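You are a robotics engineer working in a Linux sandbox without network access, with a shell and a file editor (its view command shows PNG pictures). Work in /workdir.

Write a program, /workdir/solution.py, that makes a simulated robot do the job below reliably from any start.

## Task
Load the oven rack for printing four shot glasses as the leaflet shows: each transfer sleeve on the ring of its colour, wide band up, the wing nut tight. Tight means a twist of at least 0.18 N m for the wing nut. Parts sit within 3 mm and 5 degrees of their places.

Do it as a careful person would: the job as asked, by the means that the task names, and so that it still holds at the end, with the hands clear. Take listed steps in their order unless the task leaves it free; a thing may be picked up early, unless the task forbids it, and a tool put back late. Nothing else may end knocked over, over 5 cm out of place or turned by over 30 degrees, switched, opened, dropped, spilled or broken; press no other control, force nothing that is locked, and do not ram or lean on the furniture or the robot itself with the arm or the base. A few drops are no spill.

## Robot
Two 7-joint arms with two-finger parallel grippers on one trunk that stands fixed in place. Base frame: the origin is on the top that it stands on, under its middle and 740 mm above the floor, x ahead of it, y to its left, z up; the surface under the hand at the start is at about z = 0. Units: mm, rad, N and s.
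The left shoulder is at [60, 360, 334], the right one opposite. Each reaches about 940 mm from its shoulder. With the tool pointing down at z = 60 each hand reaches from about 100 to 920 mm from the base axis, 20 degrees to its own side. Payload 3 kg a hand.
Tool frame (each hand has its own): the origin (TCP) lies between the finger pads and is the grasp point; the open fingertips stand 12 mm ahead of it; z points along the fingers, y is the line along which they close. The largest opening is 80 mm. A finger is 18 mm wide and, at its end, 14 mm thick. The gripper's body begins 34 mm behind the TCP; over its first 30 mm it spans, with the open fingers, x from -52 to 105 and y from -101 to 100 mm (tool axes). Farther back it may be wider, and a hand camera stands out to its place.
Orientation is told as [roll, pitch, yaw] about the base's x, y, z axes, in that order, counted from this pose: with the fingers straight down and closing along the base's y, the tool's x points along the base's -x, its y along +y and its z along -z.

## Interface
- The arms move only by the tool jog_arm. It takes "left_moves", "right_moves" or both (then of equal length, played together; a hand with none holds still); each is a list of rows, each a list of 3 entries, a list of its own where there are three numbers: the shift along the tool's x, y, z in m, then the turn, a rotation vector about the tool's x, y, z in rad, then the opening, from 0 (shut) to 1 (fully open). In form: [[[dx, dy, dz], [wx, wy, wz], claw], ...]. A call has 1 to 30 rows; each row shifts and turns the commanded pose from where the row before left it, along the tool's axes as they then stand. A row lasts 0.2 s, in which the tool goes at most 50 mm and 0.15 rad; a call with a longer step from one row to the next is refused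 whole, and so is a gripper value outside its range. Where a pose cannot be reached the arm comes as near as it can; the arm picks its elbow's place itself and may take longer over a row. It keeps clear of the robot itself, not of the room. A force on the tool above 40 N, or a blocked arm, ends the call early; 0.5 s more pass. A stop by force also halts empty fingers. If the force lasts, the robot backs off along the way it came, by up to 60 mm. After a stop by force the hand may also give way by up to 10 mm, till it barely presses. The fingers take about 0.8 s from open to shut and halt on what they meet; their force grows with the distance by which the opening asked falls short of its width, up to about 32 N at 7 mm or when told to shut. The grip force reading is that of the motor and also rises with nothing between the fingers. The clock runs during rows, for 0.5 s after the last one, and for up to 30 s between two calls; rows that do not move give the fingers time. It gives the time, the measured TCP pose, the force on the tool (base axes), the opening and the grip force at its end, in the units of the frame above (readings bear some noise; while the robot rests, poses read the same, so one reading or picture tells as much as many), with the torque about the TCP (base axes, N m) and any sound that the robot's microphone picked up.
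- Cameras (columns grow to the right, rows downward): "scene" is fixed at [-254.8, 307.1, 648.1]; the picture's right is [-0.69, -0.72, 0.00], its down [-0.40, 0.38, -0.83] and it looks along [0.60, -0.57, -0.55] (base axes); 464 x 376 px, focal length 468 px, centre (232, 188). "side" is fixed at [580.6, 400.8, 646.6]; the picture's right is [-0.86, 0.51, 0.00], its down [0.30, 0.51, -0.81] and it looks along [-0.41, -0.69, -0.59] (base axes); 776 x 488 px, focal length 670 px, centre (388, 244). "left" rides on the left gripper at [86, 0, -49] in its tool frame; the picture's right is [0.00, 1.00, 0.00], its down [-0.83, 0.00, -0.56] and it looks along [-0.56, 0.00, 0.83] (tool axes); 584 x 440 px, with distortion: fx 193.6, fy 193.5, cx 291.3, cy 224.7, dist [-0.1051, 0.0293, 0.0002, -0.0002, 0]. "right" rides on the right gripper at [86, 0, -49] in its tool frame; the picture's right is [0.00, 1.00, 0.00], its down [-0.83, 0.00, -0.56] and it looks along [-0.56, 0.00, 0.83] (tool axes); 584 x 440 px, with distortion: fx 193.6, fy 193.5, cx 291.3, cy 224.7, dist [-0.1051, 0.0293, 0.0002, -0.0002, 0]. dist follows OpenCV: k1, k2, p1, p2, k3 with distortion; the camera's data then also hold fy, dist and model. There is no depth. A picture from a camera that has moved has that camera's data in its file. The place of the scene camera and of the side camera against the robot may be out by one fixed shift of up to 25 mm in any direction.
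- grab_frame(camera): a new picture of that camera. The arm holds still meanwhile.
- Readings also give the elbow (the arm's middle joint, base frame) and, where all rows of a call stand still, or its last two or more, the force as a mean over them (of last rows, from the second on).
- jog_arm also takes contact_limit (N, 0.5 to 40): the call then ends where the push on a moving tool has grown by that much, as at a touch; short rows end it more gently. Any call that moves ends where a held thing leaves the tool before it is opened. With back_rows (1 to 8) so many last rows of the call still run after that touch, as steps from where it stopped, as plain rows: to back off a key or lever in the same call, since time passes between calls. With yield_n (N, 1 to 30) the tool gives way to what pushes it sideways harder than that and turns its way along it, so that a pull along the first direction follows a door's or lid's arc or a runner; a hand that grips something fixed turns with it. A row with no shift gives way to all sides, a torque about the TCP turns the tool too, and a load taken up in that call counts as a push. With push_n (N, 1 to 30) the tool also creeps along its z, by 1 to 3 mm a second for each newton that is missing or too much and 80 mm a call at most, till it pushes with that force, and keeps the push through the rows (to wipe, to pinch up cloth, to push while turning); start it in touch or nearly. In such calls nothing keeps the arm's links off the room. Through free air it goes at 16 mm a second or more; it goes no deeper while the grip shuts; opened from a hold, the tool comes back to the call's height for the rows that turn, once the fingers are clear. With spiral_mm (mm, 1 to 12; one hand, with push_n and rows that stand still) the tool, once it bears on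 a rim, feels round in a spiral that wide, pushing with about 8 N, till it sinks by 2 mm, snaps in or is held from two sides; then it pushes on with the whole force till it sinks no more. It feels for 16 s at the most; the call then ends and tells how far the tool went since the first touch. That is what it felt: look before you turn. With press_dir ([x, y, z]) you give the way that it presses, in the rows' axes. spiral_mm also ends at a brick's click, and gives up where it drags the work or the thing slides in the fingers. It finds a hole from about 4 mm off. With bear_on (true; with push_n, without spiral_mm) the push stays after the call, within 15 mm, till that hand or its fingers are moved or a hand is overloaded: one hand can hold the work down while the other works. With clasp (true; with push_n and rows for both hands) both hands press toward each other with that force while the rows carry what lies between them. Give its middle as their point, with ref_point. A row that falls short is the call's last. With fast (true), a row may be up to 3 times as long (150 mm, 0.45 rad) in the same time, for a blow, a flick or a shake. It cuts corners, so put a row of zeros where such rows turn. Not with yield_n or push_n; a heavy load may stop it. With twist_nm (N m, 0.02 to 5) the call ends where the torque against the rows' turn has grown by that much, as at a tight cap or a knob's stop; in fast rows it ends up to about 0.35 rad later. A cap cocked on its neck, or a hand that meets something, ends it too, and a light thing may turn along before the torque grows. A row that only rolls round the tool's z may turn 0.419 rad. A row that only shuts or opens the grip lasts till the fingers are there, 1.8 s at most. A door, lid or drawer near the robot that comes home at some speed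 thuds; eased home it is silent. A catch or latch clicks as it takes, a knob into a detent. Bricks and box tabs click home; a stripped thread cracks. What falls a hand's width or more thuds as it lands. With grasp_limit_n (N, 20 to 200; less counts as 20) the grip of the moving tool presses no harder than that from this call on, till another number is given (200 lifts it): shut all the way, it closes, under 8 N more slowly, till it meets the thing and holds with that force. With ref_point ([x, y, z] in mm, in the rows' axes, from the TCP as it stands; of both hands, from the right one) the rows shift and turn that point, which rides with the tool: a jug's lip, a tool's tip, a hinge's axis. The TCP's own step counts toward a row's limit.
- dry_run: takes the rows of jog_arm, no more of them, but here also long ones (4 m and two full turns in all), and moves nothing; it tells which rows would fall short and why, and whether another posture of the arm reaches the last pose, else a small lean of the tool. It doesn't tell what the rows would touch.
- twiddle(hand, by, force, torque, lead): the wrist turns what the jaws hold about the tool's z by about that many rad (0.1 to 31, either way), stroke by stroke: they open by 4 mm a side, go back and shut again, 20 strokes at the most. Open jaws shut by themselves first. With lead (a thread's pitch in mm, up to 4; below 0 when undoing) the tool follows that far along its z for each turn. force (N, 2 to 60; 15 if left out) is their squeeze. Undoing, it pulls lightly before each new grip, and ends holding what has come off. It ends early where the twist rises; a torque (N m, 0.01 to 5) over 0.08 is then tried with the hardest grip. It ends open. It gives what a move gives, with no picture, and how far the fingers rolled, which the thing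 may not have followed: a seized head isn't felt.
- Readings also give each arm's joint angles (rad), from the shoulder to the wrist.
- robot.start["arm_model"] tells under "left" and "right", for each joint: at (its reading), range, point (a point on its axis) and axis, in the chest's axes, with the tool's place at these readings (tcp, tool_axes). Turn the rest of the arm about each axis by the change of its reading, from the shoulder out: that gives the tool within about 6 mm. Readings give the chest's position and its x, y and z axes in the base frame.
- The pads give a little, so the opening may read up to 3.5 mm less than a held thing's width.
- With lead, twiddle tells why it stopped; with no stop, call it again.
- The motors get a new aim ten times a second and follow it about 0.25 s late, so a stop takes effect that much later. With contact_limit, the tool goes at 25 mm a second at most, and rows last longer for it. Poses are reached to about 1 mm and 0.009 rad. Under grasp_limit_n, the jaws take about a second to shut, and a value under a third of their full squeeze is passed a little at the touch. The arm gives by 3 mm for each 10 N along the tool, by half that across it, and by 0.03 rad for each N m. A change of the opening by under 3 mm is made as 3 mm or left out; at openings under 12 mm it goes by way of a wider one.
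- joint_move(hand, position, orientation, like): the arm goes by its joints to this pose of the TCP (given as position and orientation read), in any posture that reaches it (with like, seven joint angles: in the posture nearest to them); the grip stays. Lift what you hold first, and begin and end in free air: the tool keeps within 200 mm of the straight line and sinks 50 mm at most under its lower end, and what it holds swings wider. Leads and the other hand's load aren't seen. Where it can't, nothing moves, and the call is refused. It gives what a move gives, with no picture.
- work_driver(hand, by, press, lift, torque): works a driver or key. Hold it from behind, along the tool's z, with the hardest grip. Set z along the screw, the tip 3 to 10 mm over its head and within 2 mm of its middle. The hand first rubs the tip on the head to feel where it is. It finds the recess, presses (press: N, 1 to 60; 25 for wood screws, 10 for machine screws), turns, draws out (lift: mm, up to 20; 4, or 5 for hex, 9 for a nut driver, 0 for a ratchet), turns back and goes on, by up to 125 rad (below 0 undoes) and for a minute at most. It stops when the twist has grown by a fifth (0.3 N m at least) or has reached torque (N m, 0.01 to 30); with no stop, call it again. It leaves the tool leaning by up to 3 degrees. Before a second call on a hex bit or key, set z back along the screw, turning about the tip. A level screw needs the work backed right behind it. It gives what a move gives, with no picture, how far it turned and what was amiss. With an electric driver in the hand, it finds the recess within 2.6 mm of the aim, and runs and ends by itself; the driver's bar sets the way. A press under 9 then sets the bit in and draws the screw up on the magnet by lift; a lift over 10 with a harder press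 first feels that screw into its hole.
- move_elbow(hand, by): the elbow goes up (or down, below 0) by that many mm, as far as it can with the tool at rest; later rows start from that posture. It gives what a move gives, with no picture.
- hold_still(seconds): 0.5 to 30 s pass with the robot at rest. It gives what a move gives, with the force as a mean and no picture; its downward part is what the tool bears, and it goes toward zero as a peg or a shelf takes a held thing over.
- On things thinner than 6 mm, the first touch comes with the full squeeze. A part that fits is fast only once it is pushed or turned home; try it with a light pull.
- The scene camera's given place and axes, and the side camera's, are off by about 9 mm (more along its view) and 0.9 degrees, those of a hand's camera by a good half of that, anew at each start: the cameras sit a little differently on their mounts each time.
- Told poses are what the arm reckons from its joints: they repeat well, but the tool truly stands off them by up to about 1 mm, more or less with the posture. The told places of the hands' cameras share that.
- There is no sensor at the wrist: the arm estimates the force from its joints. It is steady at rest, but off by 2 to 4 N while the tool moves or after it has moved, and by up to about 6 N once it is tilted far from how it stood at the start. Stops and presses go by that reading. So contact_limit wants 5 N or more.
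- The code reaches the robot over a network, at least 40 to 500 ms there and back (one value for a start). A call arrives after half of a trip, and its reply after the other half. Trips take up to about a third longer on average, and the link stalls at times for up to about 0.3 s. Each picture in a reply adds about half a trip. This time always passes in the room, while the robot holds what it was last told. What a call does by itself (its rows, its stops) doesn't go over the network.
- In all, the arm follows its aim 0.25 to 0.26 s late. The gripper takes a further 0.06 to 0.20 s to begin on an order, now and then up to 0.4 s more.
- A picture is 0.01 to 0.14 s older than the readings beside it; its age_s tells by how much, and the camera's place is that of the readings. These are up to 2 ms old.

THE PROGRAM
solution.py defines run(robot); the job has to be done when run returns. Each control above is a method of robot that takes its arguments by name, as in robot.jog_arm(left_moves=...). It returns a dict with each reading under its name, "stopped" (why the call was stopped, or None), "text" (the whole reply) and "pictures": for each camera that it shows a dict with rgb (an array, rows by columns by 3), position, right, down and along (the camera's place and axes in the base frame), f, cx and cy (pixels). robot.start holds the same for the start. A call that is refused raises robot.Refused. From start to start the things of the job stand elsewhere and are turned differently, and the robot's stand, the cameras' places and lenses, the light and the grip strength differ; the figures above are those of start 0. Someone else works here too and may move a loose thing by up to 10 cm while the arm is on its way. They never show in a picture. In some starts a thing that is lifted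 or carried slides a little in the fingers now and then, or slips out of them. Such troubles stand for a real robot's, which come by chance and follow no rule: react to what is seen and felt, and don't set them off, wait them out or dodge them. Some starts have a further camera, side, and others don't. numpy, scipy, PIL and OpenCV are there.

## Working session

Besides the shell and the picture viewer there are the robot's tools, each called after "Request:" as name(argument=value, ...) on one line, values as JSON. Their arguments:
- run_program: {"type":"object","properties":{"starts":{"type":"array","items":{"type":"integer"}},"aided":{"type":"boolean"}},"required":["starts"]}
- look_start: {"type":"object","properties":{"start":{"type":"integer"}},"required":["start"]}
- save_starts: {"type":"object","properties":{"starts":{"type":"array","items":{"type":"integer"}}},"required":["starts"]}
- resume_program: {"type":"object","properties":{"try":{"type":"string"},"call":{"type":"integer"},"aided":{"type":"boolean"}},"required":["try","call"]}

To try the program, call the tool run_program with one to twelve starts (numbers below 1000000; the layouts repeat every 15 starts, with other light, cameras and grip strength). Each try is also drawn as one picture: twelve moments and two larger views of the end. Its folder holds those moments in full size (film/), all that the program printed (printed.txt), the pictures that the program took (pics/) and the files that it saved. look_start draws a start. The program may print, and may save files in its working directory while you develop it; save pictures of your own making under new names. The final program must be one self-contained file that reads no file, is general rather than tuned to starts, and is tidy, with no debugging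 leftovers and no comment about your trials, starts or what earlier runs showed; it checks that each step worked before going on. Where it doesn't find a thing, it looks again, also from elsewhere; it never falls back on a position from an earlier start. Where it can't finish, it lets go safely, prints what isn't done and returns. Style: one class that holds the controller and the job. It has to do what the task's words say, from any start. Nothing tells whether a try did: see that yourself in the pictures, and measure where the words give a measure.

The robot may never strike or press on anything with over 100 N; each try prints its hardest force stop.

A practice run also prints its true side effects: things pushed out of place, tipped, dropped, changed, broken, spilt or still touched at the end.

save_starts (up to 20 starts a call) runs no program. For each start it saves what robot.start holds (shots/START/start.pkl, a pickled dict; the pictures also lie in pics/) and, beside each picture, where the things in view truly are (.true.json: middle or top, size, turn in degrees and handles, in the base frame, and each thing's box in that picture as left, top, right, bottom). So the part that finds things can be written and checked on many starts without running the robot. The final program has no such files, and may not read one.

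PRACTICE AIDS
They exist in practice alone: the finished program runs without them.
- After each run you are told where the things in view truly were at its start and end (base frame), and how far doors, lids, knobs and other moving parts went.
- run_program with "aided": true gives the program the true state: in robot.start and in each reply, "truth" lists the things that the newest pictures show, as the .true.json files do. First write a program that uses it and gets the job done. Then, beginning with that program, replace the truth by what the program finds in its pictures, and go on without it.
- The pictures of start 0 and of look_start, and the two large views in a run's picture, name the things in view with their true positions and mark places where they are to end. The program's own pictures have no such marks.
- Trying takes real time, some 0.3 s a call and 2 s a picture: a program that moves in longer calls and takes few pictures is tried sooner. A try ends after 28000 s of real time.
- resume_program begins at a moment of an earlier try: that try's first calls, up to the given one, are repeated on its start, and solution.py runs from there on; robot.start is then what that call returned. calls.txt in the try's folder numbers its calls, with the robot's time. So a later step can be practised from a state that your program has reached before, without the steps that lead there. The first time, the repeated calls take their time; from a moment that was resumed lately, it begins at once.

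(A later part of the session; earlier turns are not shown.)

```bash
cd /workdir && cat src/c_see.py
```

```text
    # ---- seeing ----

    def look(self):
        """A picture from the hand's camera, with all that is needed to measure in it."""
        picture = self.robot.grab_frame(camera=self.hand)['pictures'][self.hand]
        rgb = cv2.GaussianBlur(picture['rgb'].astype(np.float32), (0, 0), .6)
        shade = np.log(rgb + 20)
        tcp, axes = self.pose()
        finger = FINGER + [0, self.reading('width') / 2, 0, 1.5]
        robot = [placed(np.vstack([finger, finger * [1, -1, 1, 1]]), axes, tcp), self.other_arm()]
        robot += arm_balls(self.hand, self.reading('joint angles'))[:3]
        told = Rotation.from_matrix(np.stack([picture[key] for key in ('right', 'down', 'along')], 1)).as_matrix()
        view = SimpleNamespace(
            rgb=rgb, told=(picture['position'], told), focal=(picture['f'], picture['fy']), dist=picture['dist'],
            centre=(picture['cx'] - .5, picture['cy'] - .5), robot=np.vstack(robot), load=placed(self.load(), axes, tcp),
            floor=np.median(length(shade[2:] - shade[:-2])), grey=np.median(rgb[::4, ::4]),
            white=np.median(chroma(rgb[::4, ::4]), (0, 1)))
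        return remount(view, self.mount[self.hand])

    def views_from(self, stations, origin=(0, 0, 0)):
        """Pictures from those stations (x, y, z, yaw, pitch in degrees) that the hand can get to."""
        views = []
        for x, y, z, yaw, pitch in stations:
            axes = attitude(np.radians(yaw + np.array([0, -12, 12])), np.radians(pitch))
            points = (np.add(origin, (x, y, z)) - axes @ EYE)[:, None]
            ease, q = self.postures(points, axes, self.opening[self.hand], self.posts())
            if ease.max() > .3 and self.travel(q[(ease - [0, .2, .2]).argmax()]):
                views.append(self.look())
        return views

    def blockers(self, *left_out):
        """The balls of all known parts that may hide something."""
        return np.vstack([NO_BALLS] + [balls_of(part) for part in self.parts
                                       if not any(part is other for other in left_out)])

    def refit(self, item, views, reaches=(4, 2.5, 1.5), rise=.001, tilt=.001):
        """A copy of a thing, moved to where the pictures show it, with the quality of the fit."""
        def stage(view):
            return lambda p: (view, item.foot + p[:3], Rotation.from_rotvec(p[3:] / 50).as_matrix() @ item.axes)

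        blockers, found = self.blockers(item), copy(item)
        views = sorted((view for view in views if in_sight(view, item.foot[None] + 10 * UP)[0]),
                       key=lambda view: length(view.eye - item.foot))[:8] or views[:1]
        spread = (8, 8, rise, tilt, tilt, 8 if item.lean or item.name not in ROUND else .001)
        fitted, found.quality = match([(item.name, blockers, stage(view)) for view in views], spread, reaches)
        put(found, *stage(None)(fitted)[1:])
        return found

    def spot_rack(self, views):
        """Where the four coloured rings most likely lie."""
        layers = [from_above(view, PLATE) for view in views]
        tint = blend([(chroma(rgb) - view.white, weight) for view, (rgb, weight) in zip(views, layers)])
        rings = {}
        for colour in PEGS:
            like = likeness(tint, colour).astype(np.float32)
            rings[colour] = cv2.filter2D(like, -1, disc(24, 36)) - cv2.filter2D(like, -1, disc(39, 47))
        best = (-1, None)
        for yaw in np.radians(np.arange(0, 360, 2)):
            scores = np.array([np.roll(rings[colour], -np.rint(turn(2, yaw)[:2, :2] @ peg / CELL).astype(int), (0, 1))
                               for colour, peg in PEGS.items()])
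            score = scores.mean(0) + scores.min(0)
            if score.max() > best[0]:
                best = score.max(), thing('rack', next(peaks(score, 1, 0))[0], fold(yaw))
        return best[1]

    def rings_agree(self, rack, views):
        """Whether the rings in sight have the colours that they would have with the rack at that place."""
        marks = []
        for view, (colour, peg) in product(views, PEGS.items()):
            points = rack.foot + circle(RING_RADIUS - 5, PLATE, peg) @ rack.axes.T
            rgb = sample(view.rgb, project(view, points))[in_sight(view, points, self.blockers())]
            marks += list(likeness(chroma(rgb) - view.white, colour))
        return np.mean(marks or 0) > .35

    def sight_rack(self, view, rise=.001):
        """Looks whether the rack is still about where it was, and takes over its place."""
        rack = self.refit(self.rack, [view], (8, 6, 4, 2.5, 1.5), rise)
        seen = rack.quality > .4 and self.rings_agree(rack, [view])
        if seen:
            self.move_rack(rack)
        return seen

    def calibrate(self, rack, views):
        """Fits the rack, with its load, and the camera's seat on the hand together; False if they are not borne out."""
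        def stage(view, item, mount):
            return lambda p: (remount(view, mount + p[3:]),
                              rack.foot + (*p[:2], 0) + turn(2, p[2] / 100) @ (item.foot - rack.foot),
                              turn(2, p[2] / 100) @ item.axes)

        before, fits = self.rack, []
        self.move_rack(rack)
        items = [rack] + [part for part in self.parts if part.seat and part.name in ('wrap', 'cross')]
        for tilt in [np.zeros(3), *circle(3.5, 0, count=8)]:
            mount = self.mount[self.hand] + (0, 0, 0, *tilt)
            sights = [(item.name, self.blockers(item), stage(view, item, mount)) for view in views for item in items]
            fits.append((*match(sights, [30] * 3 + [10] * 3 + [2] * 3, (8, 6, 4, 3, 2, 1.5, 1.5)), mount))
            if fits[-1][1] > .55:
                break
        fitted, quality, mount = max(fits, key=lambda fit: fit[1])
        remounted = [remount(view, mount + fitted[3:]) for view in views]
        self.move_rack(thing('rack', rack.foot + (*fitted[:2], 0), rack.yaw + fitted[2] / 100))
        if quality < .4 or not self.rings_agree(self.rack, remounted):
            self.move_rack(before)
            return False
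        self.mount[self.hand], views[:] = mount + fitted[3:], remounted
        return True

    def find_rack(self, views):
        return len(views) > 2 and (self.rack and self.calibrate(self.rack, views) or self.calibrate(self.spot_rack(views), views))

    def move_rack(self, rack):
        """Takes over a new place of the rack, for all that sits on it too."""
        for part in self.parts:
            if part.seat:
                change = rack.axes @ self.rack.axes.T
                put(part, rack.foot + change @ (part.foot - self.rack.foot), change @ part.axes)
        self.rack = rack

    def spot_parts(self, views, name, count):
        """Up to so many parts of a sort that stand on the table: by rim and colour, then by their whole outline."""
        z = {'cross': 2., 'nut': 12.}.get(name, SORTS[name].height)
        inside = blend([(np.dstack([chroma(rgb) - view.white, rgb.mean(2) / view.grey]), weight)
                        for view in views for rgb, weight in [from_above(view, z)]])
        inside = cv2.filter2D(inside.astype(np.float32), -1, disc(0, .8 * SORTS[name].radius))
        tint, grey = inside[..., :2], inside[..., 2]
        colours = np.array([likeness(tint, colour) for colour in PEGS])
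        suits = {'glass': (grey > .6) & (length(tint) < .25), 'sleeve': colours.max(0) > .3,
                 'nut': likeness(tint, 'brass') > .3}.get(name, (grey < .75) & (length(tint) < .3))
        yaws, field = [0.] if name in ROUND else np.arange(0, 2 * np.pi / SORTS[name].fold, .08), edges_from_above(views, z)
        scores = np.array([outline_score(field, thing(name, (0, 0, 0), yaw)) for yaw in yaws])
        score = scores.max(0) * (suits & (self.off_rack(table_points(0)) > 5))
        turned, colour, found, kept = scores.argmax(0), colours.argmax(0), [], []
        for foot, cell in peaks(score, count + 3, 25):
            part = self.refit(thing(name, foot, yaws[turned[cell]], colour=name == 'sleeve' and list(PEGS)[colour[cell]]), views)
            part.quality += .3 * score[cell]
            if score[cell] > .2 and part.quality > .57:
                found.append(part)
        for part in sorted(found, key=lambda part: -part.quality):
            if all(length(part.foot - other.foot) > 25 and (not part.colour or part.colour != other.colour) for other in kept):
                kept.append(part)
        return kept[:count]

    def spot_fallen(self, views, name):
        """A round part that lies on its side, if there is one; takes more pictures of its ends."""
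        sort, places = SORTS[name], table_points(0)
        yaws, field = np.arange(0, np.pi, .07), edges_from_above(views, sort.radius)
        scores = np.array([outline_score(field, lying(name, (0, 0), yaw)) for yaw in yaws])
        taken = np.vstack([self.blockers(), self.clutter[self.clutter[:, 3] > 2 * sort.radius + 12]])[:, :2]
        free = (cKDTree(taken).query(places[..., :2])[0] > sort.radius + 4) & (places[..., 1] > self.wall + sort.radius - 8)
        near = cKDTree(self.ground).query(places[..., :2])[0] < 130
        score, turned = scores.max(0) * (free & near & (self.off_rack(places) > -20)), scores.argmax(0)
        colour = name == 'sleeve' and min(set(PEGS) - {part.colour for part in self.parts})
        found = []
        for (middle, cell), along in product(peaks(score, 16, 12), (-12, 0, 12)):
            yaw, propped = yaws[turned[cell]], dict(rise=6, tilt=4) if self.off_rack(middle) < 45 else {}
            found.append(self.refit(lying(name, middle + along * heading(yaw), yaw, colour), views, SEARCH, **propped))
        part = max(found, key=lambda part: part.quality)
        if part.quality < .42:
            return []
        views += self.views_from([(*out * heading(part.yaw)[:2], z, 0, 34) for out, z in END_STATIONS], middle_of(part))
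        part = self.refit(part, views)
        return [max(part, end_for_end(part), key=lambda way: self.topness(way, views))] if part.quality > .5 else []

    def spot_dropped_nut(self, views):
        """The nut in whatever way it has come to lie, if it is there: by its colour, then by its outline."""
        brass = blend([(likeness(chroma(rgb) - view.white, 'brass')[..., None], weight)
                       for view in views for rgb, weight in [from_above(view, 10)]])
        score, found = cv2.filter2D(brass[..., 0], -1, disc(0, 14)), []
        for (middle, cell), yaw, lean in product(peaks(score, 2, 40), YAWS[::4], np.radians([0, 90, 126, 170])):
            nut = thing('nut', middle, yaw, lean)
            put(nut, middle + 10 * (UP - nut.axes[:, 2]), nut.axes @ turn(2, np.pi / 2))
            found.append(self.refit(nut, views, SEARCH, rise=4, tilt=10))
            found[-1].quality += 2 * score[cell]
        nut = max(found, key=lambda fit: fit.quality)
        nut.lean = np.arccos(nut.axes[2, 2])
        upright = thing('nut', nut.foot * (1, 1, nut.foot[2] > 4), nut.yaw)
        return [nut if nut.lean > .55 else upright] if nut.quality > 1.4 else []

    def walls(self, part, views, heights):
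        """The chroma and the brightness of a round part's wall at some heights, for each picture that shows it there."""
        for view in views:
            eye = (view.eye - part.foot) @ part.axes - heights[-1] * UP
            rim = (SORTS[part.name].radius + .5) * heading(np.arctan2(eye[1], eye[0]) + np.linspace(-.4, .4, 5))
            points = part.foot + (rim + np.outer(heights, UP)[:, None]) @ part.axes.T
            seen = in_sight(view, points, self.blockers(part))
            if length(eye[:2]) > .3 * length(eye) and seen.mean() > .6:
                rgb = sample(view.rgb, project(view, points))[seen]
                yield chroma(rgb) - view.white, rgb.max(-1).mean() / view.grey

    def topness(self, part, views):
        """How much a lying part's top looks like one: a sleeve has its wide band there, a glass no shadowed mouth."""
        if part.name == 'sleeve':
            return np.median([length(tint).mean() - .5 for tint, _ in self.walls(part, views, BAND)] or 0)
        points, marks = part.foot + np.array([[(x, y, 80) for y in (-5, 0, 5)] for x in (-8, 10)]) @ part.axes.T, []
        for view in views:
            ray = view.eye - points[0, 1]
            if ray @ part.axes[:, 2] > .3 * length(ray) and in_sight(view, points, self.blockers()).all():
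                upper, lower = sample(view.rgb, project(view, points))
                marks.append(np.log(upper.mean() / lower.mean()))
        return np.median(marks or 0)

    def shows(self, part, views):
        """Whether the pictures bear out a part on its seat: a sleeve by its wide band, a wrap by its dark, plain wall."""
        if part.name == 'sleeve':
            return np.median([likeness(tint, part.seat).mean() for tint, _ in self.walls(part, views, BAND)] or 1) > .25
        if part.name == 'wrap':
            return np.median([light + 2 * length(tint).mean() for tint, light in self.walls(part, views, MOTIF)] or 0) < .75
        return self.refit(part, views, rise=3).quality > .35

    def off_rack(self, points):
        return (abs((points - self.rack.foot) @ self.rack.axes)[..., :2] - PLATE_HALF).max(-1)

    def find_wall(self, views):
        """The first long line on the table beyond the rack and the parts, else a line just beyond them."""
        outermost = min(item.foot[1] for item in self.parts + [self.rack])
        field, places = edges_from_above(views, 0), table_points(0)
        lines = cv2.blur(-field[abs(places[:, 0, 0] - 300) < 220, :, 0].mean(0)[None], (3, 1))[0]
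        lines[places[0, :, 1] > outermost - 25] = 0
        return places[0, lines.argmax(), 1] + 3 if lines.max() > .4 else outermost - 45

    def map_clutter(self, views):
        """Upright posts that cover all else that stands on the table; specks in the air are left out."""
        clouds = [stereo(view, sorted(views, key=lambda other: length(other.eye - view.eye)
                                      + 200 * length(other.axes[:, 2] - view.axes[:, 2]))[1:5]) for view in views]
        sure = [cloud[cKDTree(np.vstack(clouds[:k] + clouds[k + 1:])).query(cloud, 4)[0][:, -1] < 7]
                for k, cloud in enumerate(clouds)]
        points = np.vstack(sure)
        points = points[(points[:, 2] > 12) & (self.off_rack(points) > 14) & (points[:, 1] > self.wall + 25)
                        & (length(points[:, :2] - SHOULDER[:2]) > 130) & (length(points[:, :2] + SHOULDER[:2] * (-1, 1)) > 130)]
        known = self.blockers()
        points = points[(length(points[:, None, :2] - known[:, :2]) - known[:, 3]).min(1, initial=99) > 13]
        points = points[cKDTree(points).query(points, 12)[0][:, -1] < 15]
        uncovered, posts = points[np.argsort(-points[:, 2])], []
        while len(uncovered):
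            x, y, z = uncovered[0]
            radius = 6 + z / 16
            if np.ptp(points[length(points[:, :2] - (x, y)) < 3 * radius], axis=0).max() > z / 4:
                posts.append((x, y, radius, z + 3))
            uncovered = uncovered[length(uncovered[:, :2] - (x, y)) > 1.4 * radius]
        return np.reshape(posts, (-1, 4))

    def survey(self, doubted=None):
        """Finds the rack, the loose parts and all that is in the way, each time from somewhat different places.

        doubted: a sort whose seated parts have to be seen again.
        """
        self.parts = [part for part in self.parts if part.seat]
        self.clutter, offset = np.vstack([self.clutter, UNSEEN]), self.random.uniform(-20, 20, 3) * bool(self.rack)
        views = self.views_from(HIGH_STATIONS, offset)
        if not self.find_rack(views):
            views += self.views_from(SPARE_STATIONS, offset)
            if not self.find_rack(views):
                raise Unfinished('the rack is not to be seen')
        high = len(views)
        views += self.views_from(RACK_STATIONS, self.rack.foot)
        self.calibrate(self.rack, views)
        self.parts = [part for part in self.parts if part.name != doubted or self.shows(part, views)]
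        for spare in (SPARE_STATIONS, ()):
            self.parts = [part for part in self.parts if part.seat]
            if doubted == 'nut' and self.missing('nut'):
                self.parts += self.spot_dropped_nut(views)
            for name in ('sleeve', 'wrap', 'cross', 'nut', 'glass'):
                self.parts += self.spot_parts(views, name, self.missing(name)) if self.missing(name) else []
            if not any(map(self.missing, SORTS)):
                break
            views += self.views_from(spare, offset)
        for part in self.parts:
            if not part.seat:
                found = self.refit(part, views, (2, 1.5))
                propped = self.refit(part, views, (8, 6, 4, 2.5, 1.5), rise=8, tilt=8)
                if propped.quality > found.quality + .12 and propped.foot[2] > 2:
                    found = propped
                put(part, found.foot, found.axes)
                self.ground = np.vstack([self.ground, part.foot[:2]])
        self.wall = self.find_wall(views)
        self.clutter = self.map_clutter(views[:high])
        for name in filter(self.missing, ROUND):
            self.parts += self.spot_fallen(views, name)
            self.clutter = self.map_clutter(views[:high])

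    def missing(self, name):
        return len(self.seats(name)) - sum(part.name == name for part in self.parts)
```

```bash
cd /workdir && sed -n 1,290p src/e_job.py
```

```text
    # ---- handling one part ----

    def carry_to(self, foot, yaw, **options):
        """Moves the hand straight so that its part is square to the table at a place; False if it does not get there."""
        axes = turn(2, yaw) @ turn(1, self.held.lean) @ self.held.axes.T
        tcp = foot - axes @ self.held.foot
        return self.line(tcp, axes, **options) and length(self.pose()[0] - tcp) < 4

    def held_pose(self):
        tcp, axes = self.pose()
        return tcp + axes @ self.held.foot, axes @ self.held.axes

    def hangs(self):
        """Whether the fingers still have their part."""
        return abs(self.reading('width') - self.held.sort.width) < 3.5 and self.reading('finger_force') > 1.2

    def has_slid(self):
        return (PADS - self.held.foot) @ self.held.axes[:, 2] > self.held.sort.hold + 4

    def measure_held(self, view):
        """Finds how the part sits in the fingers."""
        held, (tcp, tool), view = self.held, self.pose(), copy(view)
        up, view.load = held.axes[:, 2], NO_BALLS
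        frame = np.stack([np.cross((0, 1, 0), up), (0, 1, 0), up], 1)
        spread = (2, 1, 1, .5, 1.5, .001 if held.name in ROUND else 2)

        def in_hand(p):
            spin = Rotation.from_rotvec(frame @ p[3:] / 50).as_matrix()
            return PADS + spin @ (held.foot - PADS) + frame @ p[:3], spin @ held.axes

        def fit(guess):
            def stage(p):
                foot, axes = in_hand(guess + p)
                return view, tcp + tool @ foot, tool @ axes

            fitted, quality = match([(held.name, NO_BALLS, stage)], spread, SEARCH)
            return quality, guess + fitted

        quality, change = fit(np.zeros(6))
        if quality < .55:
            guesses = product(range(5, -21, -5), (-10, 0, 10), (0,) if held.name in ROUND else (-6.5, 0, 6.5))
            fits = [fit(np.array([0, 0, drop, 0., tilt, spin])) for drop, tilt, spin in guesses]
            merits = [found - .004 * (abs(p[2]) + abs(p[5])) - .012 * abs(p[4]) for found, p in fits]
            if max(merits) > quality + .04:
                quality, change = fit(fits[np.argmax(merits)][1])
        if quality > .33:
            held.foot, held.axes = in_hand(change)

    def sight(self, part):
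        """Looks whether a loose part is still about where it was, and takes over its place."""
        found = self.refit(part, [self.look()], (6, 4, 2.5, 1.5))
        if found.quality > .35:
            put(part, found.foot, found.axes)
        return found.quality > .35

    def fetch(self, part, hold):
        """Takes a part from the table; True once it hangs in the fingers at the hover."""
        sort, way, axes = hold.sort, hold.pick, attitude(hold.pick.yaw, hold.pick.pitch)
        if not self.travel(way.q):
            return False
        self.grip(sort.opening)
        grasp, start = thing(part.name, PADS, part.yaw, part.lean), part.yaw
        grasp.axes, grasp.sort = axes.T @ grasp.axes, sort
        grasp.foot = PADS - sort.hold * grasp.axes[:, 2] - (0, hold.side * sort.aside, 0)

        def reach(height, **options):
            tool = part.axes @ grasp.axes.T
            tcp = part.foot + height * UP - tool @ grasp.foot
            return self.line(tcp, tool, **options) and length(self.pose()[0] - tcp) < 4

        care = dict(contact_limit=10) if self.leeway else {}
        there = self.sight(part) and reach(25, **care) and self.sight(part) and reach(22, **care) and reach(0, contact_limit=7)
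        self.held = grasp
        if there:
            self.grip(sort.squeeze)
            there = self.hangs()
        if not there:
            self.grip(sort.opening)
        foot = self.held_pose()[0]
        self.carry_to(np.array([*foot[:2], max(foot[2], clear_height(part))]), part.yaw, step=8.)
        self.carry_to(way.hover, start)
        if there and self.hangs():
            self.parts = [other for other in self.parts if other is not part]
            self.measure_held(self.look())
            return True
        self.held = None
        return False

    def aim(self, seat):
        """Measures the rack and the held part in one picture; gives the place for its foot, or None if the rack is gone."""
        view = self.look()
        self.measure_held(view)
        rings = self.rack.foot + np.vstack(SHAPES['rack'].rims) @ self.rack.axes.T
        if not self.sight_rack(view, rise=1) and in_sight(view, rings, self.blockers()).mean() > .25:
            return None
        return self.goal(self.held.name, seat).foot

    def insert(self, seat, yaw):
        """Lowers the held part onto its peg or rod; True once it is down."""
        sort = SORTS[self.held.name]
        for attempt in range(4):
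            for _ in range(4):
                foot = self.aim(seat)
                if foot is None or not self.hangs():
                    return False
                above = foot + (sort.entry + 7 - sort.seat) * UP
                now, axes = self.held_pose()
                if length((now - above) * (1, 1, .1)) < .5 and length(axes[:2, 2]) < .02:
                    break
                if not self.carry_to(above, yaw) and self.now['stopped']:
                    return False
            down = foot + (sort.release - sort.seat) * UP
            if self.carry_to(above - 11 * UP, yaw, step=2.5, contact_limit=6):
                self.carry_to(down - 1.5 * UP, yaw, contact_limit=6)
            elif attempt and not sort.soft:
                self.jog([(np.zeros(3), np.zeros(3))] * 3, push_n=8, spiral_mm=3, press_dir=(-UP @ self.pose()[1]).tolist())
                self.measure_held(self.look())
                self.carry_to(self.held_pose()[0], yaw)
            if self.held_pose()[0][2] < down[2] + min((sort.entry - sort.release) / 3, 7):
                return True
            self.carry_to(above, yaw, step=8.)
        return False

    def square(self, yaw):
        """Turns the seated cross back by as much as it has turned in the fingers."""
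        self.measure_held(self.look())
        (tcp, tool), axes = self.pose(), self.held_pose()[1]
        self.line(tcp, turn(2, fold(yaw - np.arctan2(axes[1, 0], axes[0, 0]))) @ tool)

    def stand(self, foot, yaw):
        """Lowers the held part onto the table; True once it is down."""
        self.measure_held(self.look())
        self.carry_to(foot + 25 * UP, yaw)
        self.carry_to(foot - UP, yaw, contact_limit=6)
        return self.held_pose()[0][2] < foot[2] + 20

    def deliver(self, part, goal, way, yaw):
        """Takes the held part to a place, lets go of it there and draws back; True if it is seen there."""
        sort = self.held.sort
        if not (self.travel(way.q) and self.hangs()):
            return False
        self.held.lean = goal.lean
        down = self.insert(goal.seat, yaw) if goal.seat else self.stand(goal.foot, yaw)
        foot = self.held_pose()[0]
        if down and goal.seat and part.name == 'cross':
            self.square(yaw)
        if down:
            self.grip(sort.opening)
        self.carry_to(np.array([*foot[:2], max(foot[2], clear_height(goal))]), yaw)
        self.carry_to(way.hover, yaw)
        if not down:
            return False
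        self.held, part.seat, part.lean = None, goal.seat, goal.lean
        view, foot[2] = self.look(), goal.foot[2]
        spins = np.arange(-12, 12) * np.pi / 48 if part.name == 'cross' else [0.]
        found = max((self.refit(thing(part.name, foot, yaw + spin, goal.lean), [view]) for spin in spins),
                    key=lambda fit: fit.quality)
        put(part, foot, found.axes)
        self.parts.append(part)
        return found.quality > .25

    def transfer(self, part, goal, hold):
        """Takes a part to a place on the rack or on the table, else back; True if it is seen at the goal."""
        yaw = hold.place.yaw + part.yaw - hold.pick.yaw
        if part.name == 'cross':
            yaw = yaw - fold(yaw - goal.yaw, np.pi / 2)
        if self.fetch(part, hold) and self.has_slid() and self.deliver(part, copy(part), hold.pick, part.yaw):
            self.fetch(part, hold)
        way = hold.place if self.held else hold.pick
        if self.held and self.deliver(part, goal, way, yaw) and (self.in_place(part) or not goal.seat):
            return True
        self.mishaps.append(way.q)
        if self.held and self.hangs():
            self.deliver(part, copy(part), hold.pick, part.yaw)
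        if self.held and self.hangs():
            raise Unfinished(f'a {part.name} could not be put down')
        self.held = None
        self.grip(hold.sort.opening)
        return False

    def free_spots(self, part):
        """Places amid those where parts have stood, well apart and in easy reach, with the most room around them."""
        spots = table_points(0, 10).reshape(-1, 3)
        hull = cv2.convexHull(np.float32(self.ground))
        known = np.array([cv2.pointPolygonTest(hull, spot[:2], True) for spot in spots]) > -25
        spots = spots[known & (abs(length((spots - SHOULDER)[:, :2]) - 350) < 130) & (self.off_rack(spots) > 45)]
        room = self.room_gap(np.hstack([spots + 40 * UP, np.zeros((len(spots), 1))])[:, None], self.posts(part))
        chosen = []
        for spot in spots[np.argsort(-room)][:(room > SORTS[part.name].radius + 15).sum()]:
            if all(length(spot - other) > 40 for other in chosen):
                chosen.append(spot)
        return chosen[:12]

    def access(self, part, options, posts):
        """How well the hand gets at a part, summed over some holds."""
        return sum(np.clip(max(way.ease for way in self.strokes(part, hold, posts)), 0, .5) for hold in options)

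    def relay(self, part, goal, least):
        """A free spot from where a part can be taken in a better hold, and the hold to get it there; or None.

        A part on its side is stood up, or else laid down where it can be stood up from.
        """
        stands = [thing(part.name, spot, np.arctan2(*(spot - SHOULDER)[1::-1])) for spot in self.free_spots(part)]
        stops = [(stand, goal) for stand in stands]
        posts = self.posts(part)
        if not stands or self.access(part, holds(part), posts) <= least / 2:
            return None
        if part.lean:
            upright = max(stands, key=lambda stand: self.access(stand, holds(part)[:4], posts))
            beds = [lying(part.name, stand.foot, yaw) for stand in stands for yaw in YAWS[::4]]
            stops += [(bed, upright) for bed in beds if self.room_gap(balls_of(bed), posts) > 5]
        for stop, end in stops:
            first = self.plan_transfer(part, stop)
            if first and first.ease > least:
                second = self.plan_transfer(stop, end, part)
                if second and second.ease > least:
                    return stop, first
        return None

    def plan_nudge(self, part, posts):
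        """The way to push a part that lies on its side to where it can be taken, with the shut fingers."""
        best, sort = SimpleNamespace(ease=0.), SORTS[part.name]
        for distance, quarter in product((30, 55, 85), range(4)) if part.lean else ():
            push = heading(part.yaw + quarter * np.pi / 2)
            beds = [lying(part.name, middle_of(part) + share * distance * push, part.yaw) for share in (.4, .7, 1)]
            if min(self.room_gap(balls_of(bed), posts) for bed in beds) < self.leeway + 2:
                continue
            access = self.access(beds[-1], holds(part), posts)
            extent, corner = (sort.radius, 2) if quarter % 2 else (sort.height / 2, 9)
            edge = middle_of(part) * (1, 1, 0) - extent * push + 22 * UP
            for pitch in np.radians([0, 25, 42, 58]) if access > best.ease else ():
                behind, ahead = edge - (17 + corner + 14 * pitch) * push, edge + (distance - 12) * push
                points = np.array([behind + 140 * UP, behind, ahead, ahead + 110 * UP])
                axes = attitude(YAWS, pitch)
                ease, q = self.postures(np.tile(points, (len(YAWS), 1, 1)), axes, 0, posts)
                clear = ball_gap(placed(hand_balls(self.hand, 0), axes, behind), balls_of(part)) > corner
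                ease = np.minimum(ease, access) * clear
                if ease.max() > best.ease:
                    best = SimpleNamespace(ease=ease.max(), q=q[ease.argmax()], axes=axes[ease.argmax()], points=points)
        return best

    def nudge(self, part):
        """Pushes a part that lies on its side into the open; False if there is no way to."""
        way = self.plan_nudge(part, self.posts(part))
        if way.ease < .04:
            return False
        self.mishaps.append(way.q)
        if self.travel(way.q):
            self.grip(0)
            if self.line(way.points[1], way.axes, contact_limit=7):
                self.line(way.points[2], way.axes, contact_limit=7)
            self.line(self.pose()[0] + 110 * UP)
        return True

    def plan_clearing(self, part):
        """A loose neighbour that keeps the hand from a part, a free spot for it, and the hold; or None."""
        others = sorted((other for other in self.parts if not other.seat and other is not part),
                        key=lambda other: length(other.foot - middle_of(part)))
        rooms = [self.posts(part, *others[:count]) for count in range(5)]
        gains = np.diff([self.access(part, holds(part), posts) or self.plan_nudge(part, posts).ease for posts in rooms])
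        for other in (other for other, gain in zip(others, gains) if gain > .15):
            for spot in self.free_spots(other):
                stop = thing(other.name, spot, other.yaw)
                hold = length(spot - middle_of(part)) > 160 and self.plan_transfer(other, stop)
                if hold:
                    return other, stop, hold
        return None

    def shift_rack(self, to):
        """Lifts the rack a little by its rod and stands it at a place close by; True if it is seen afterwards."""
        best = (.15,)
        posts = self.posts()
        posts = posts[length(posts[:, :2] - self.rack.foot[:2]) > 8]
        for pitch in np.radians([34, 26, 42, 50]):
            axes = attitude(YAWS, pitch)
            pads = np.array([(*self.rack.foot[:2], 150), (*self.rack.foot[:2], ROD_HOLD), (*to, ROD_HOLD), (*to, 150)])
            ease, q = self.postures(pads - apply(axes, PADS)[:, None], axes, 30, posts)
            best = max(best, (ease.max(), axes[ease.argmax()], q[ease.argmax()]), key=lambda option: option[0])
        if len(best) == 1 or not self.travel(best[2]):
            return True
        self.grip(30)
        if not self.sight_rack(self.look()):
            return False
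        start, there, lead = self.rack.foot, np.array([*to, 0.]), ROD_HOLD * UP - best[1] @ PADS
        if self.line(start + lead + 30 * UP, best[1]) and self.line(start + lead, best[1], contact_limit=7):
            self.grip(0, grasp_limit_n=20)
            if self.grip(0, grasp_limit_n=200) > 4:
                self.line(start + lead + 7 * UP, step=3.)
                self.line(there + lead + 7 * UP, step=4.)
```

```bash
cd /workdir && sed -n 291,530p src/e_job.py; cat src/f_tail.py
```

```text
                self.line(there + lead - UP, step=2.)
            self.grip(30)
        foot = (self.pose()[0] - lead) * (1, 1, 0)
        self.line(foot + lead + 45 * UP, best[1])
        self.shifted = self.shifted + (foot - start)[:2]
        self.move_rack(thing('rack', foot, self.rack.yaw))
        return self.sight_rack(self.look())

    def make_room(self):
        """Shifts the rack if that brings its pegs into better reach."""
        for _ in range(3):
            to = self.plan_rack_shift()
            if to is None or self.shift_rack(to):
                return
            self.survey()

    # ---- the wing nut ----

    def floor_ways(self, spot, yaws, pitch, posts):
        """For each tool yaw, the way straight down until the open hand is just above a spot on the table."""
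        axes = attitude(yaws, np.radians(pitch))
        balls = placed(hand_balls(self.hand, 60), axes[0], np.zeros(3))
        tcp = np.array([*spot[:2], max(1 - (balls[:, 2] - balls[:, 3]).min(), 1.2 + abs(axes[0, 2]) @ (9, 0, 12))])
        ease, q = self.postures(np.tile([tcp + 130 * UP, tcp], (len(yaws), 1, 1)), axes, 60, posts)
        return [SimpleNamespace(tcp=tcp, axes=axes[k], ease=ease[k], q=q[k]) for k in range(len(yaws))]

    def plan_rescue(self, nut):
        """The ways to take a dropped nut and to set it down where it can be turned again, if possible nearer to upright."""
        posts, yaw = self.posts(nut), np.arctan2(-nut.axes[0, 0], nut.axes[1, 0])
        yaw += np.pi * (nut.axes[:, 2] @ heading(yaw) < 0)
        posts[length(posts[:, :2] - nut.foot[:2]) < 120, 2:] -= self.leeway
        spots = self.free_spots(nut)
        rightings = sorted(RIGHTINGS * bool(nut.lean), key=lambda way: max(np.degrees(nut.lean) - abs(way[2] - way[1]), 30))
        for skew, before, after in rightings + REMOVALS:
            pick, = self.floor_ways(nut.foot + 16 * nut.axes[:, 2], [yaw + np.radians(skew)], before, posts)
            best = (0, None)
            for spot in spots if pick.ease > .1 else ():
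                again = self.floor_ways(spot, YAWS + np.radians(RIGHTINGS[0][0] - skew), RIGHTINGS[0][1], posts)
                again = np.mean([np.roll(np.clip([way.ease for way in again], 0, .6), k) for k in range(-3, 4)], 0)
                for place, later in zip(self.floor_ways(spot, YAWS, after, posts), again):
                    best = max(best, ((place.ease > .1) * (min(place.ease, .4) + later), place), key=lambda option: option[0])
            if best[0]:
                return pick, best[1]
        return None, None

    def rescue(self, nut):
        """Takes a dropped nut, by the tips of its wings if it can, and sets it down better; False if there is no way to."""
        pick, place = self.plan_rescue(nut)
        if not (pick and self.travel(pick.q)):
            return False
        self.grip(60)
        if all(self.line(pick.tcp + height * UP, pick.axes, contact_limit=7) for height in (25, 1)):
            self.line(pick.tcp - 2.8 * UP, pick.axes, step=.3)
            self.grip(0)
        self.line(self.pose()[0] + 130 * UP)
        for way in (place, pick):
            if 1.5 < self.reading('width') < 50 and self.travel(way.q):
                self.line(way.tcp + 2 * UP, way.axes, contact_limit=6)
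                self.grip(60)
                self.line(way.tcp + 130 * UP)
        return True

    def plan_turning(self, nut):
        """The yaw and posture above the nut from which the hand, pointing down, can roll by half a turn."""
        points = np.tile(nut.foot + np.outer([75, 16, 8], UP), (len(YAWS), 1, 1))
        posts = self.posts(nut)
        ease, q = self.postures(points, attitude(YAWS, 0), 56, posts[length(posts[:, :2] - nut.foot[:2]) > 8], np.pi + .1)
        return SimpleNamespace(ease=ease.max(), q=q[ease.argmax()], yaw=YAWS[ease.argmax()])

    def nut_views(self, way):
        """Three pictures over half a turn of the hand above the nut."""
        if not self.travel(way.q):
            raise Unfinished('the hand has no way to the wing nut')
        views = [self.look()]
        for _ in range(2):
            self.roll(np.pi / 2)
            views.append(self.look())
        return views

    def spot_nut(self, views):
        """The nut's height and yaw on its rod, by its colour."""
        yaws, feet = np.arange(0, np.pi, .05), self.rack.foot + np.outer(np.arange(92, 122, .5), UP)
        points = feet[:, None, None] + BRASS @ inverse(turn(2, yaws))
        score = np.mean([sample(likeness(chroma(view.rgb) - view.white, 'brass').astype(np.float32), project(view, points))
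                         for view in views], (0, 3))
        height, yaw = np.unravel_index(cv2.GaussianBlur(score, (0, 0), 1.5).argmax(), score.shape)
        if score[height, yaw] < .6:
            raise Unfinished('the wing nut is not to be seen on its rod')
        return thing('nut', feet[height], yaws[yaw], seat='rod')

    def run_down(self, tcp, spare):
        """Turns the nut by half turns until it holds the twist twice running. spare: the roll left for the first stroke."""
        stalls, twist = 0, 0.
        for _ in range(40):
            if self.grip(0) < 10:
                break
            made = self.roll(spare, .13, twist_nm=.3)
            stalls = stalls + 1 if self.now['stopped'] and made < .25 else 0
            if self.now['stopped']:
                made += self.roll(min(spare - made, .1), .05)
            spare, loaded = spare - made, self.reading('wrist_torque')[2]
            self.grip(56)
            before, twist = twist, loaded - self.reading('wrist_torque')[2]
            if before > SNUG and twist > TIGHT and made < 1 or stalls == 4:
                return True
            if spare < .1:
                spare -= self.roll(-np.pi)
                self.line(tcp, attitude(self.reading('orientation')[2], 0))
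        self.grip(56)
        return False

    def tighten(self):
        """Tightens the wing nut with the left hand, which has the room to roll above it."""
        if not self.travel(AWAY):
            raise Unfinished('the right arm cannot make room at the wing nut')
        self.hand = 'left'
        way = self.plan_turning(next(part for part in self.parts if part.name == 'nut'))
        if way.ease <= 0:
            raise Unfinished('the hand has no room to turn the wing nut')
        self.grip(56)
        views = self.nut_views(way)
        self.find_rack(views)
        nut = loose = self.spot_nut(views)
        for _ in range(3):
            spare = (nut.yaw - way.yaw) % np.pi
            self.roll(-spare)
            tcp, axes = self.on_rack(0, 0, NUT_SEAT + 15.5), attitude(way.yaw + spare - np.pi, 0)
            tight = self.line(tcp + 32 * UP, axes) and self.line(tcp, axes, contact_limit=7) and self.run_down(tcp, spare)
            self.line(self.pose()[0] + 65 * UP)
            nut = self.spot_nut(self.nut_views(way))
            if tight and nut.foot[2] < max(NUT_SEAT + 2, loose.foot[2] - 6):
                return
        raise Unfinished('the wing nut is not tight')

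    # ---- the job ----

    def seats(self, name):
        """The places of a sort on the rack, the nearest to the arm first."""
        if name in ('cross', 'nut'):
            return ['rod']
        return sorted(PEGS, key=lambda colour: length((self.on_rack(*PEGS[colour], 0) - SHOULDER)[:2]))

    def goal(self, name, seat):
        return thing(name, self.on_rack(*PEGS.get(seat, (0, 0)), SORTS[name].seat),
                     self.rack.yaw + np.pi / 4 * (name == 'cross'), seat=seat)

    def in_place(self, part):
        """Whether a part is on its seat, and the cross square over the glasses."""
        return part.seat and (part.name != 'cross' or abs(fold(part.yaw - self.goal('cross', 'rod').yaw, np.pi / 2)) < ASKEW)

    def open_seats(self, name):
        taken = [part.seat for part in self.parts if part.name == name and self.in_place(part)]
        return [seat for seat in self.seats(name) if seat not in taken]

    def plan_next(self, name):
        """The handiest transfer that brings a part of a sort nearer to one of the open seats; or None."""
        loose = sorted((part for part in self.parts if part.name == name and not self.in_place(part)),
                       key=lambda part: -length((part.foot - SHOULDER)[:2]))
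        pairs = [(part, self.goal(name, seat)) for seat in self.open_seats(name)
                 for part in loose if part.colour in (False, seat) and not (part.lean and name == 'nut')]
        if not pairs:
            return None
        options = []
        for part, goal in pairs if name == 'sleeve' else pairs[:len(loose)]:
            hold = None if part.lean and name == 'wrap' else self.plan_transfer(part, goal)
            options.append((hold.ease if hold else -1, part, goal, hold))
            if options[-1][0] > .5:
                break
        ease, part, goal, hold = max(options, key=lambda option: option[0])
        if ease < .25 and not part.seat:
            goal, hold = self.relay(part, goal, max(ease + .15, 0)) or (goal, hold)
        return (part, goal, hold) if hold else self.plan_clearing(part)

    def load_next(self, name):
        """Makes the next transfer, at need with less than the usual margins; False if the table has to be surveyed."""
        last_resort = self.rescue if name == 'nut' else self.nudge
        for leeway in (0., 2., 4.):
            self.leeway = leeway
            plan = self.plan_next(name)
            done = plan and self.transfer(*plan)
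            if plan or any(last_resort(part) for part in self.parts if part.name == name):
                break
        self.leeway = 0.
        return done

    def inspect(self, name):
        """Whether all parts of a sort are seen on their seats from around the rack."""
        views = self.views_from(RACK_STATIONS, self.rack.foot)
        return all(self.shows(part, views) for part in self.parts if part.name == name)

    def load_all(self, name):
        """One step of the leaflet."""
        setbacks, place = 0, None
        for _ in range(24):
            if name != 'nut' and (place is None or length(self.rack.foot - place) > 10):
                self.make_room()
                place = self.rack.foot
            if not self.open_seats(name):
                if name == 'nut' or self.inspect(name):
                    return
            elif self.load_next(name):
                continue
            setbacks += 1
            if setbacks > 9:
                break
            self.survey(name)
            if not self.open_seats(name):
                return
        raise Unfinished(f'a {name} is not to be seen' if self.missing(name) else f'a {name} would not go on the rack')

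    def withdraw(self):
        """Stands down whatever is still held and takes the hand out of the way."""
        if self.held and self.hangs():
            self.line(self.pose()[0] - self.held_pose()[0][2] * UP, contact_limit=6)
            self.grip(self.held.sort.opening)
        self.held, tcp = None, self.pose()[0]
        self.line(np.array([*tcp[:2], max(tcp[2], 180)]), contact_limit=15)
        self.travel(PARKED)

    def run(self):
        steps = ['the glasses', 'the sleeves', 'the wraps', 'the cross', 'the wing nut', 'tightening it']
        try:
            for hand in SIDE:
                self.hand = hand
                self.line(np.array([*self.pose()[0][:2], max(self.pose()[0][2], 380)]))
            self.travel(PARKED)
            self.hand = 'right'
            self.survey()
            for name in SORTS:
                self.load_all(name)
                steps.pop(0)
            self.tighten()
            print('The rack is loaded and the wing nut is tight.')
        except (Unfinished, self.robot.Refused) as reason:
            print(f'Stopped: {reason}. Not done: {", ".join(steps)}.')
        self.withdraw()


def run(robot):
    RackLoader(robot).run()
```

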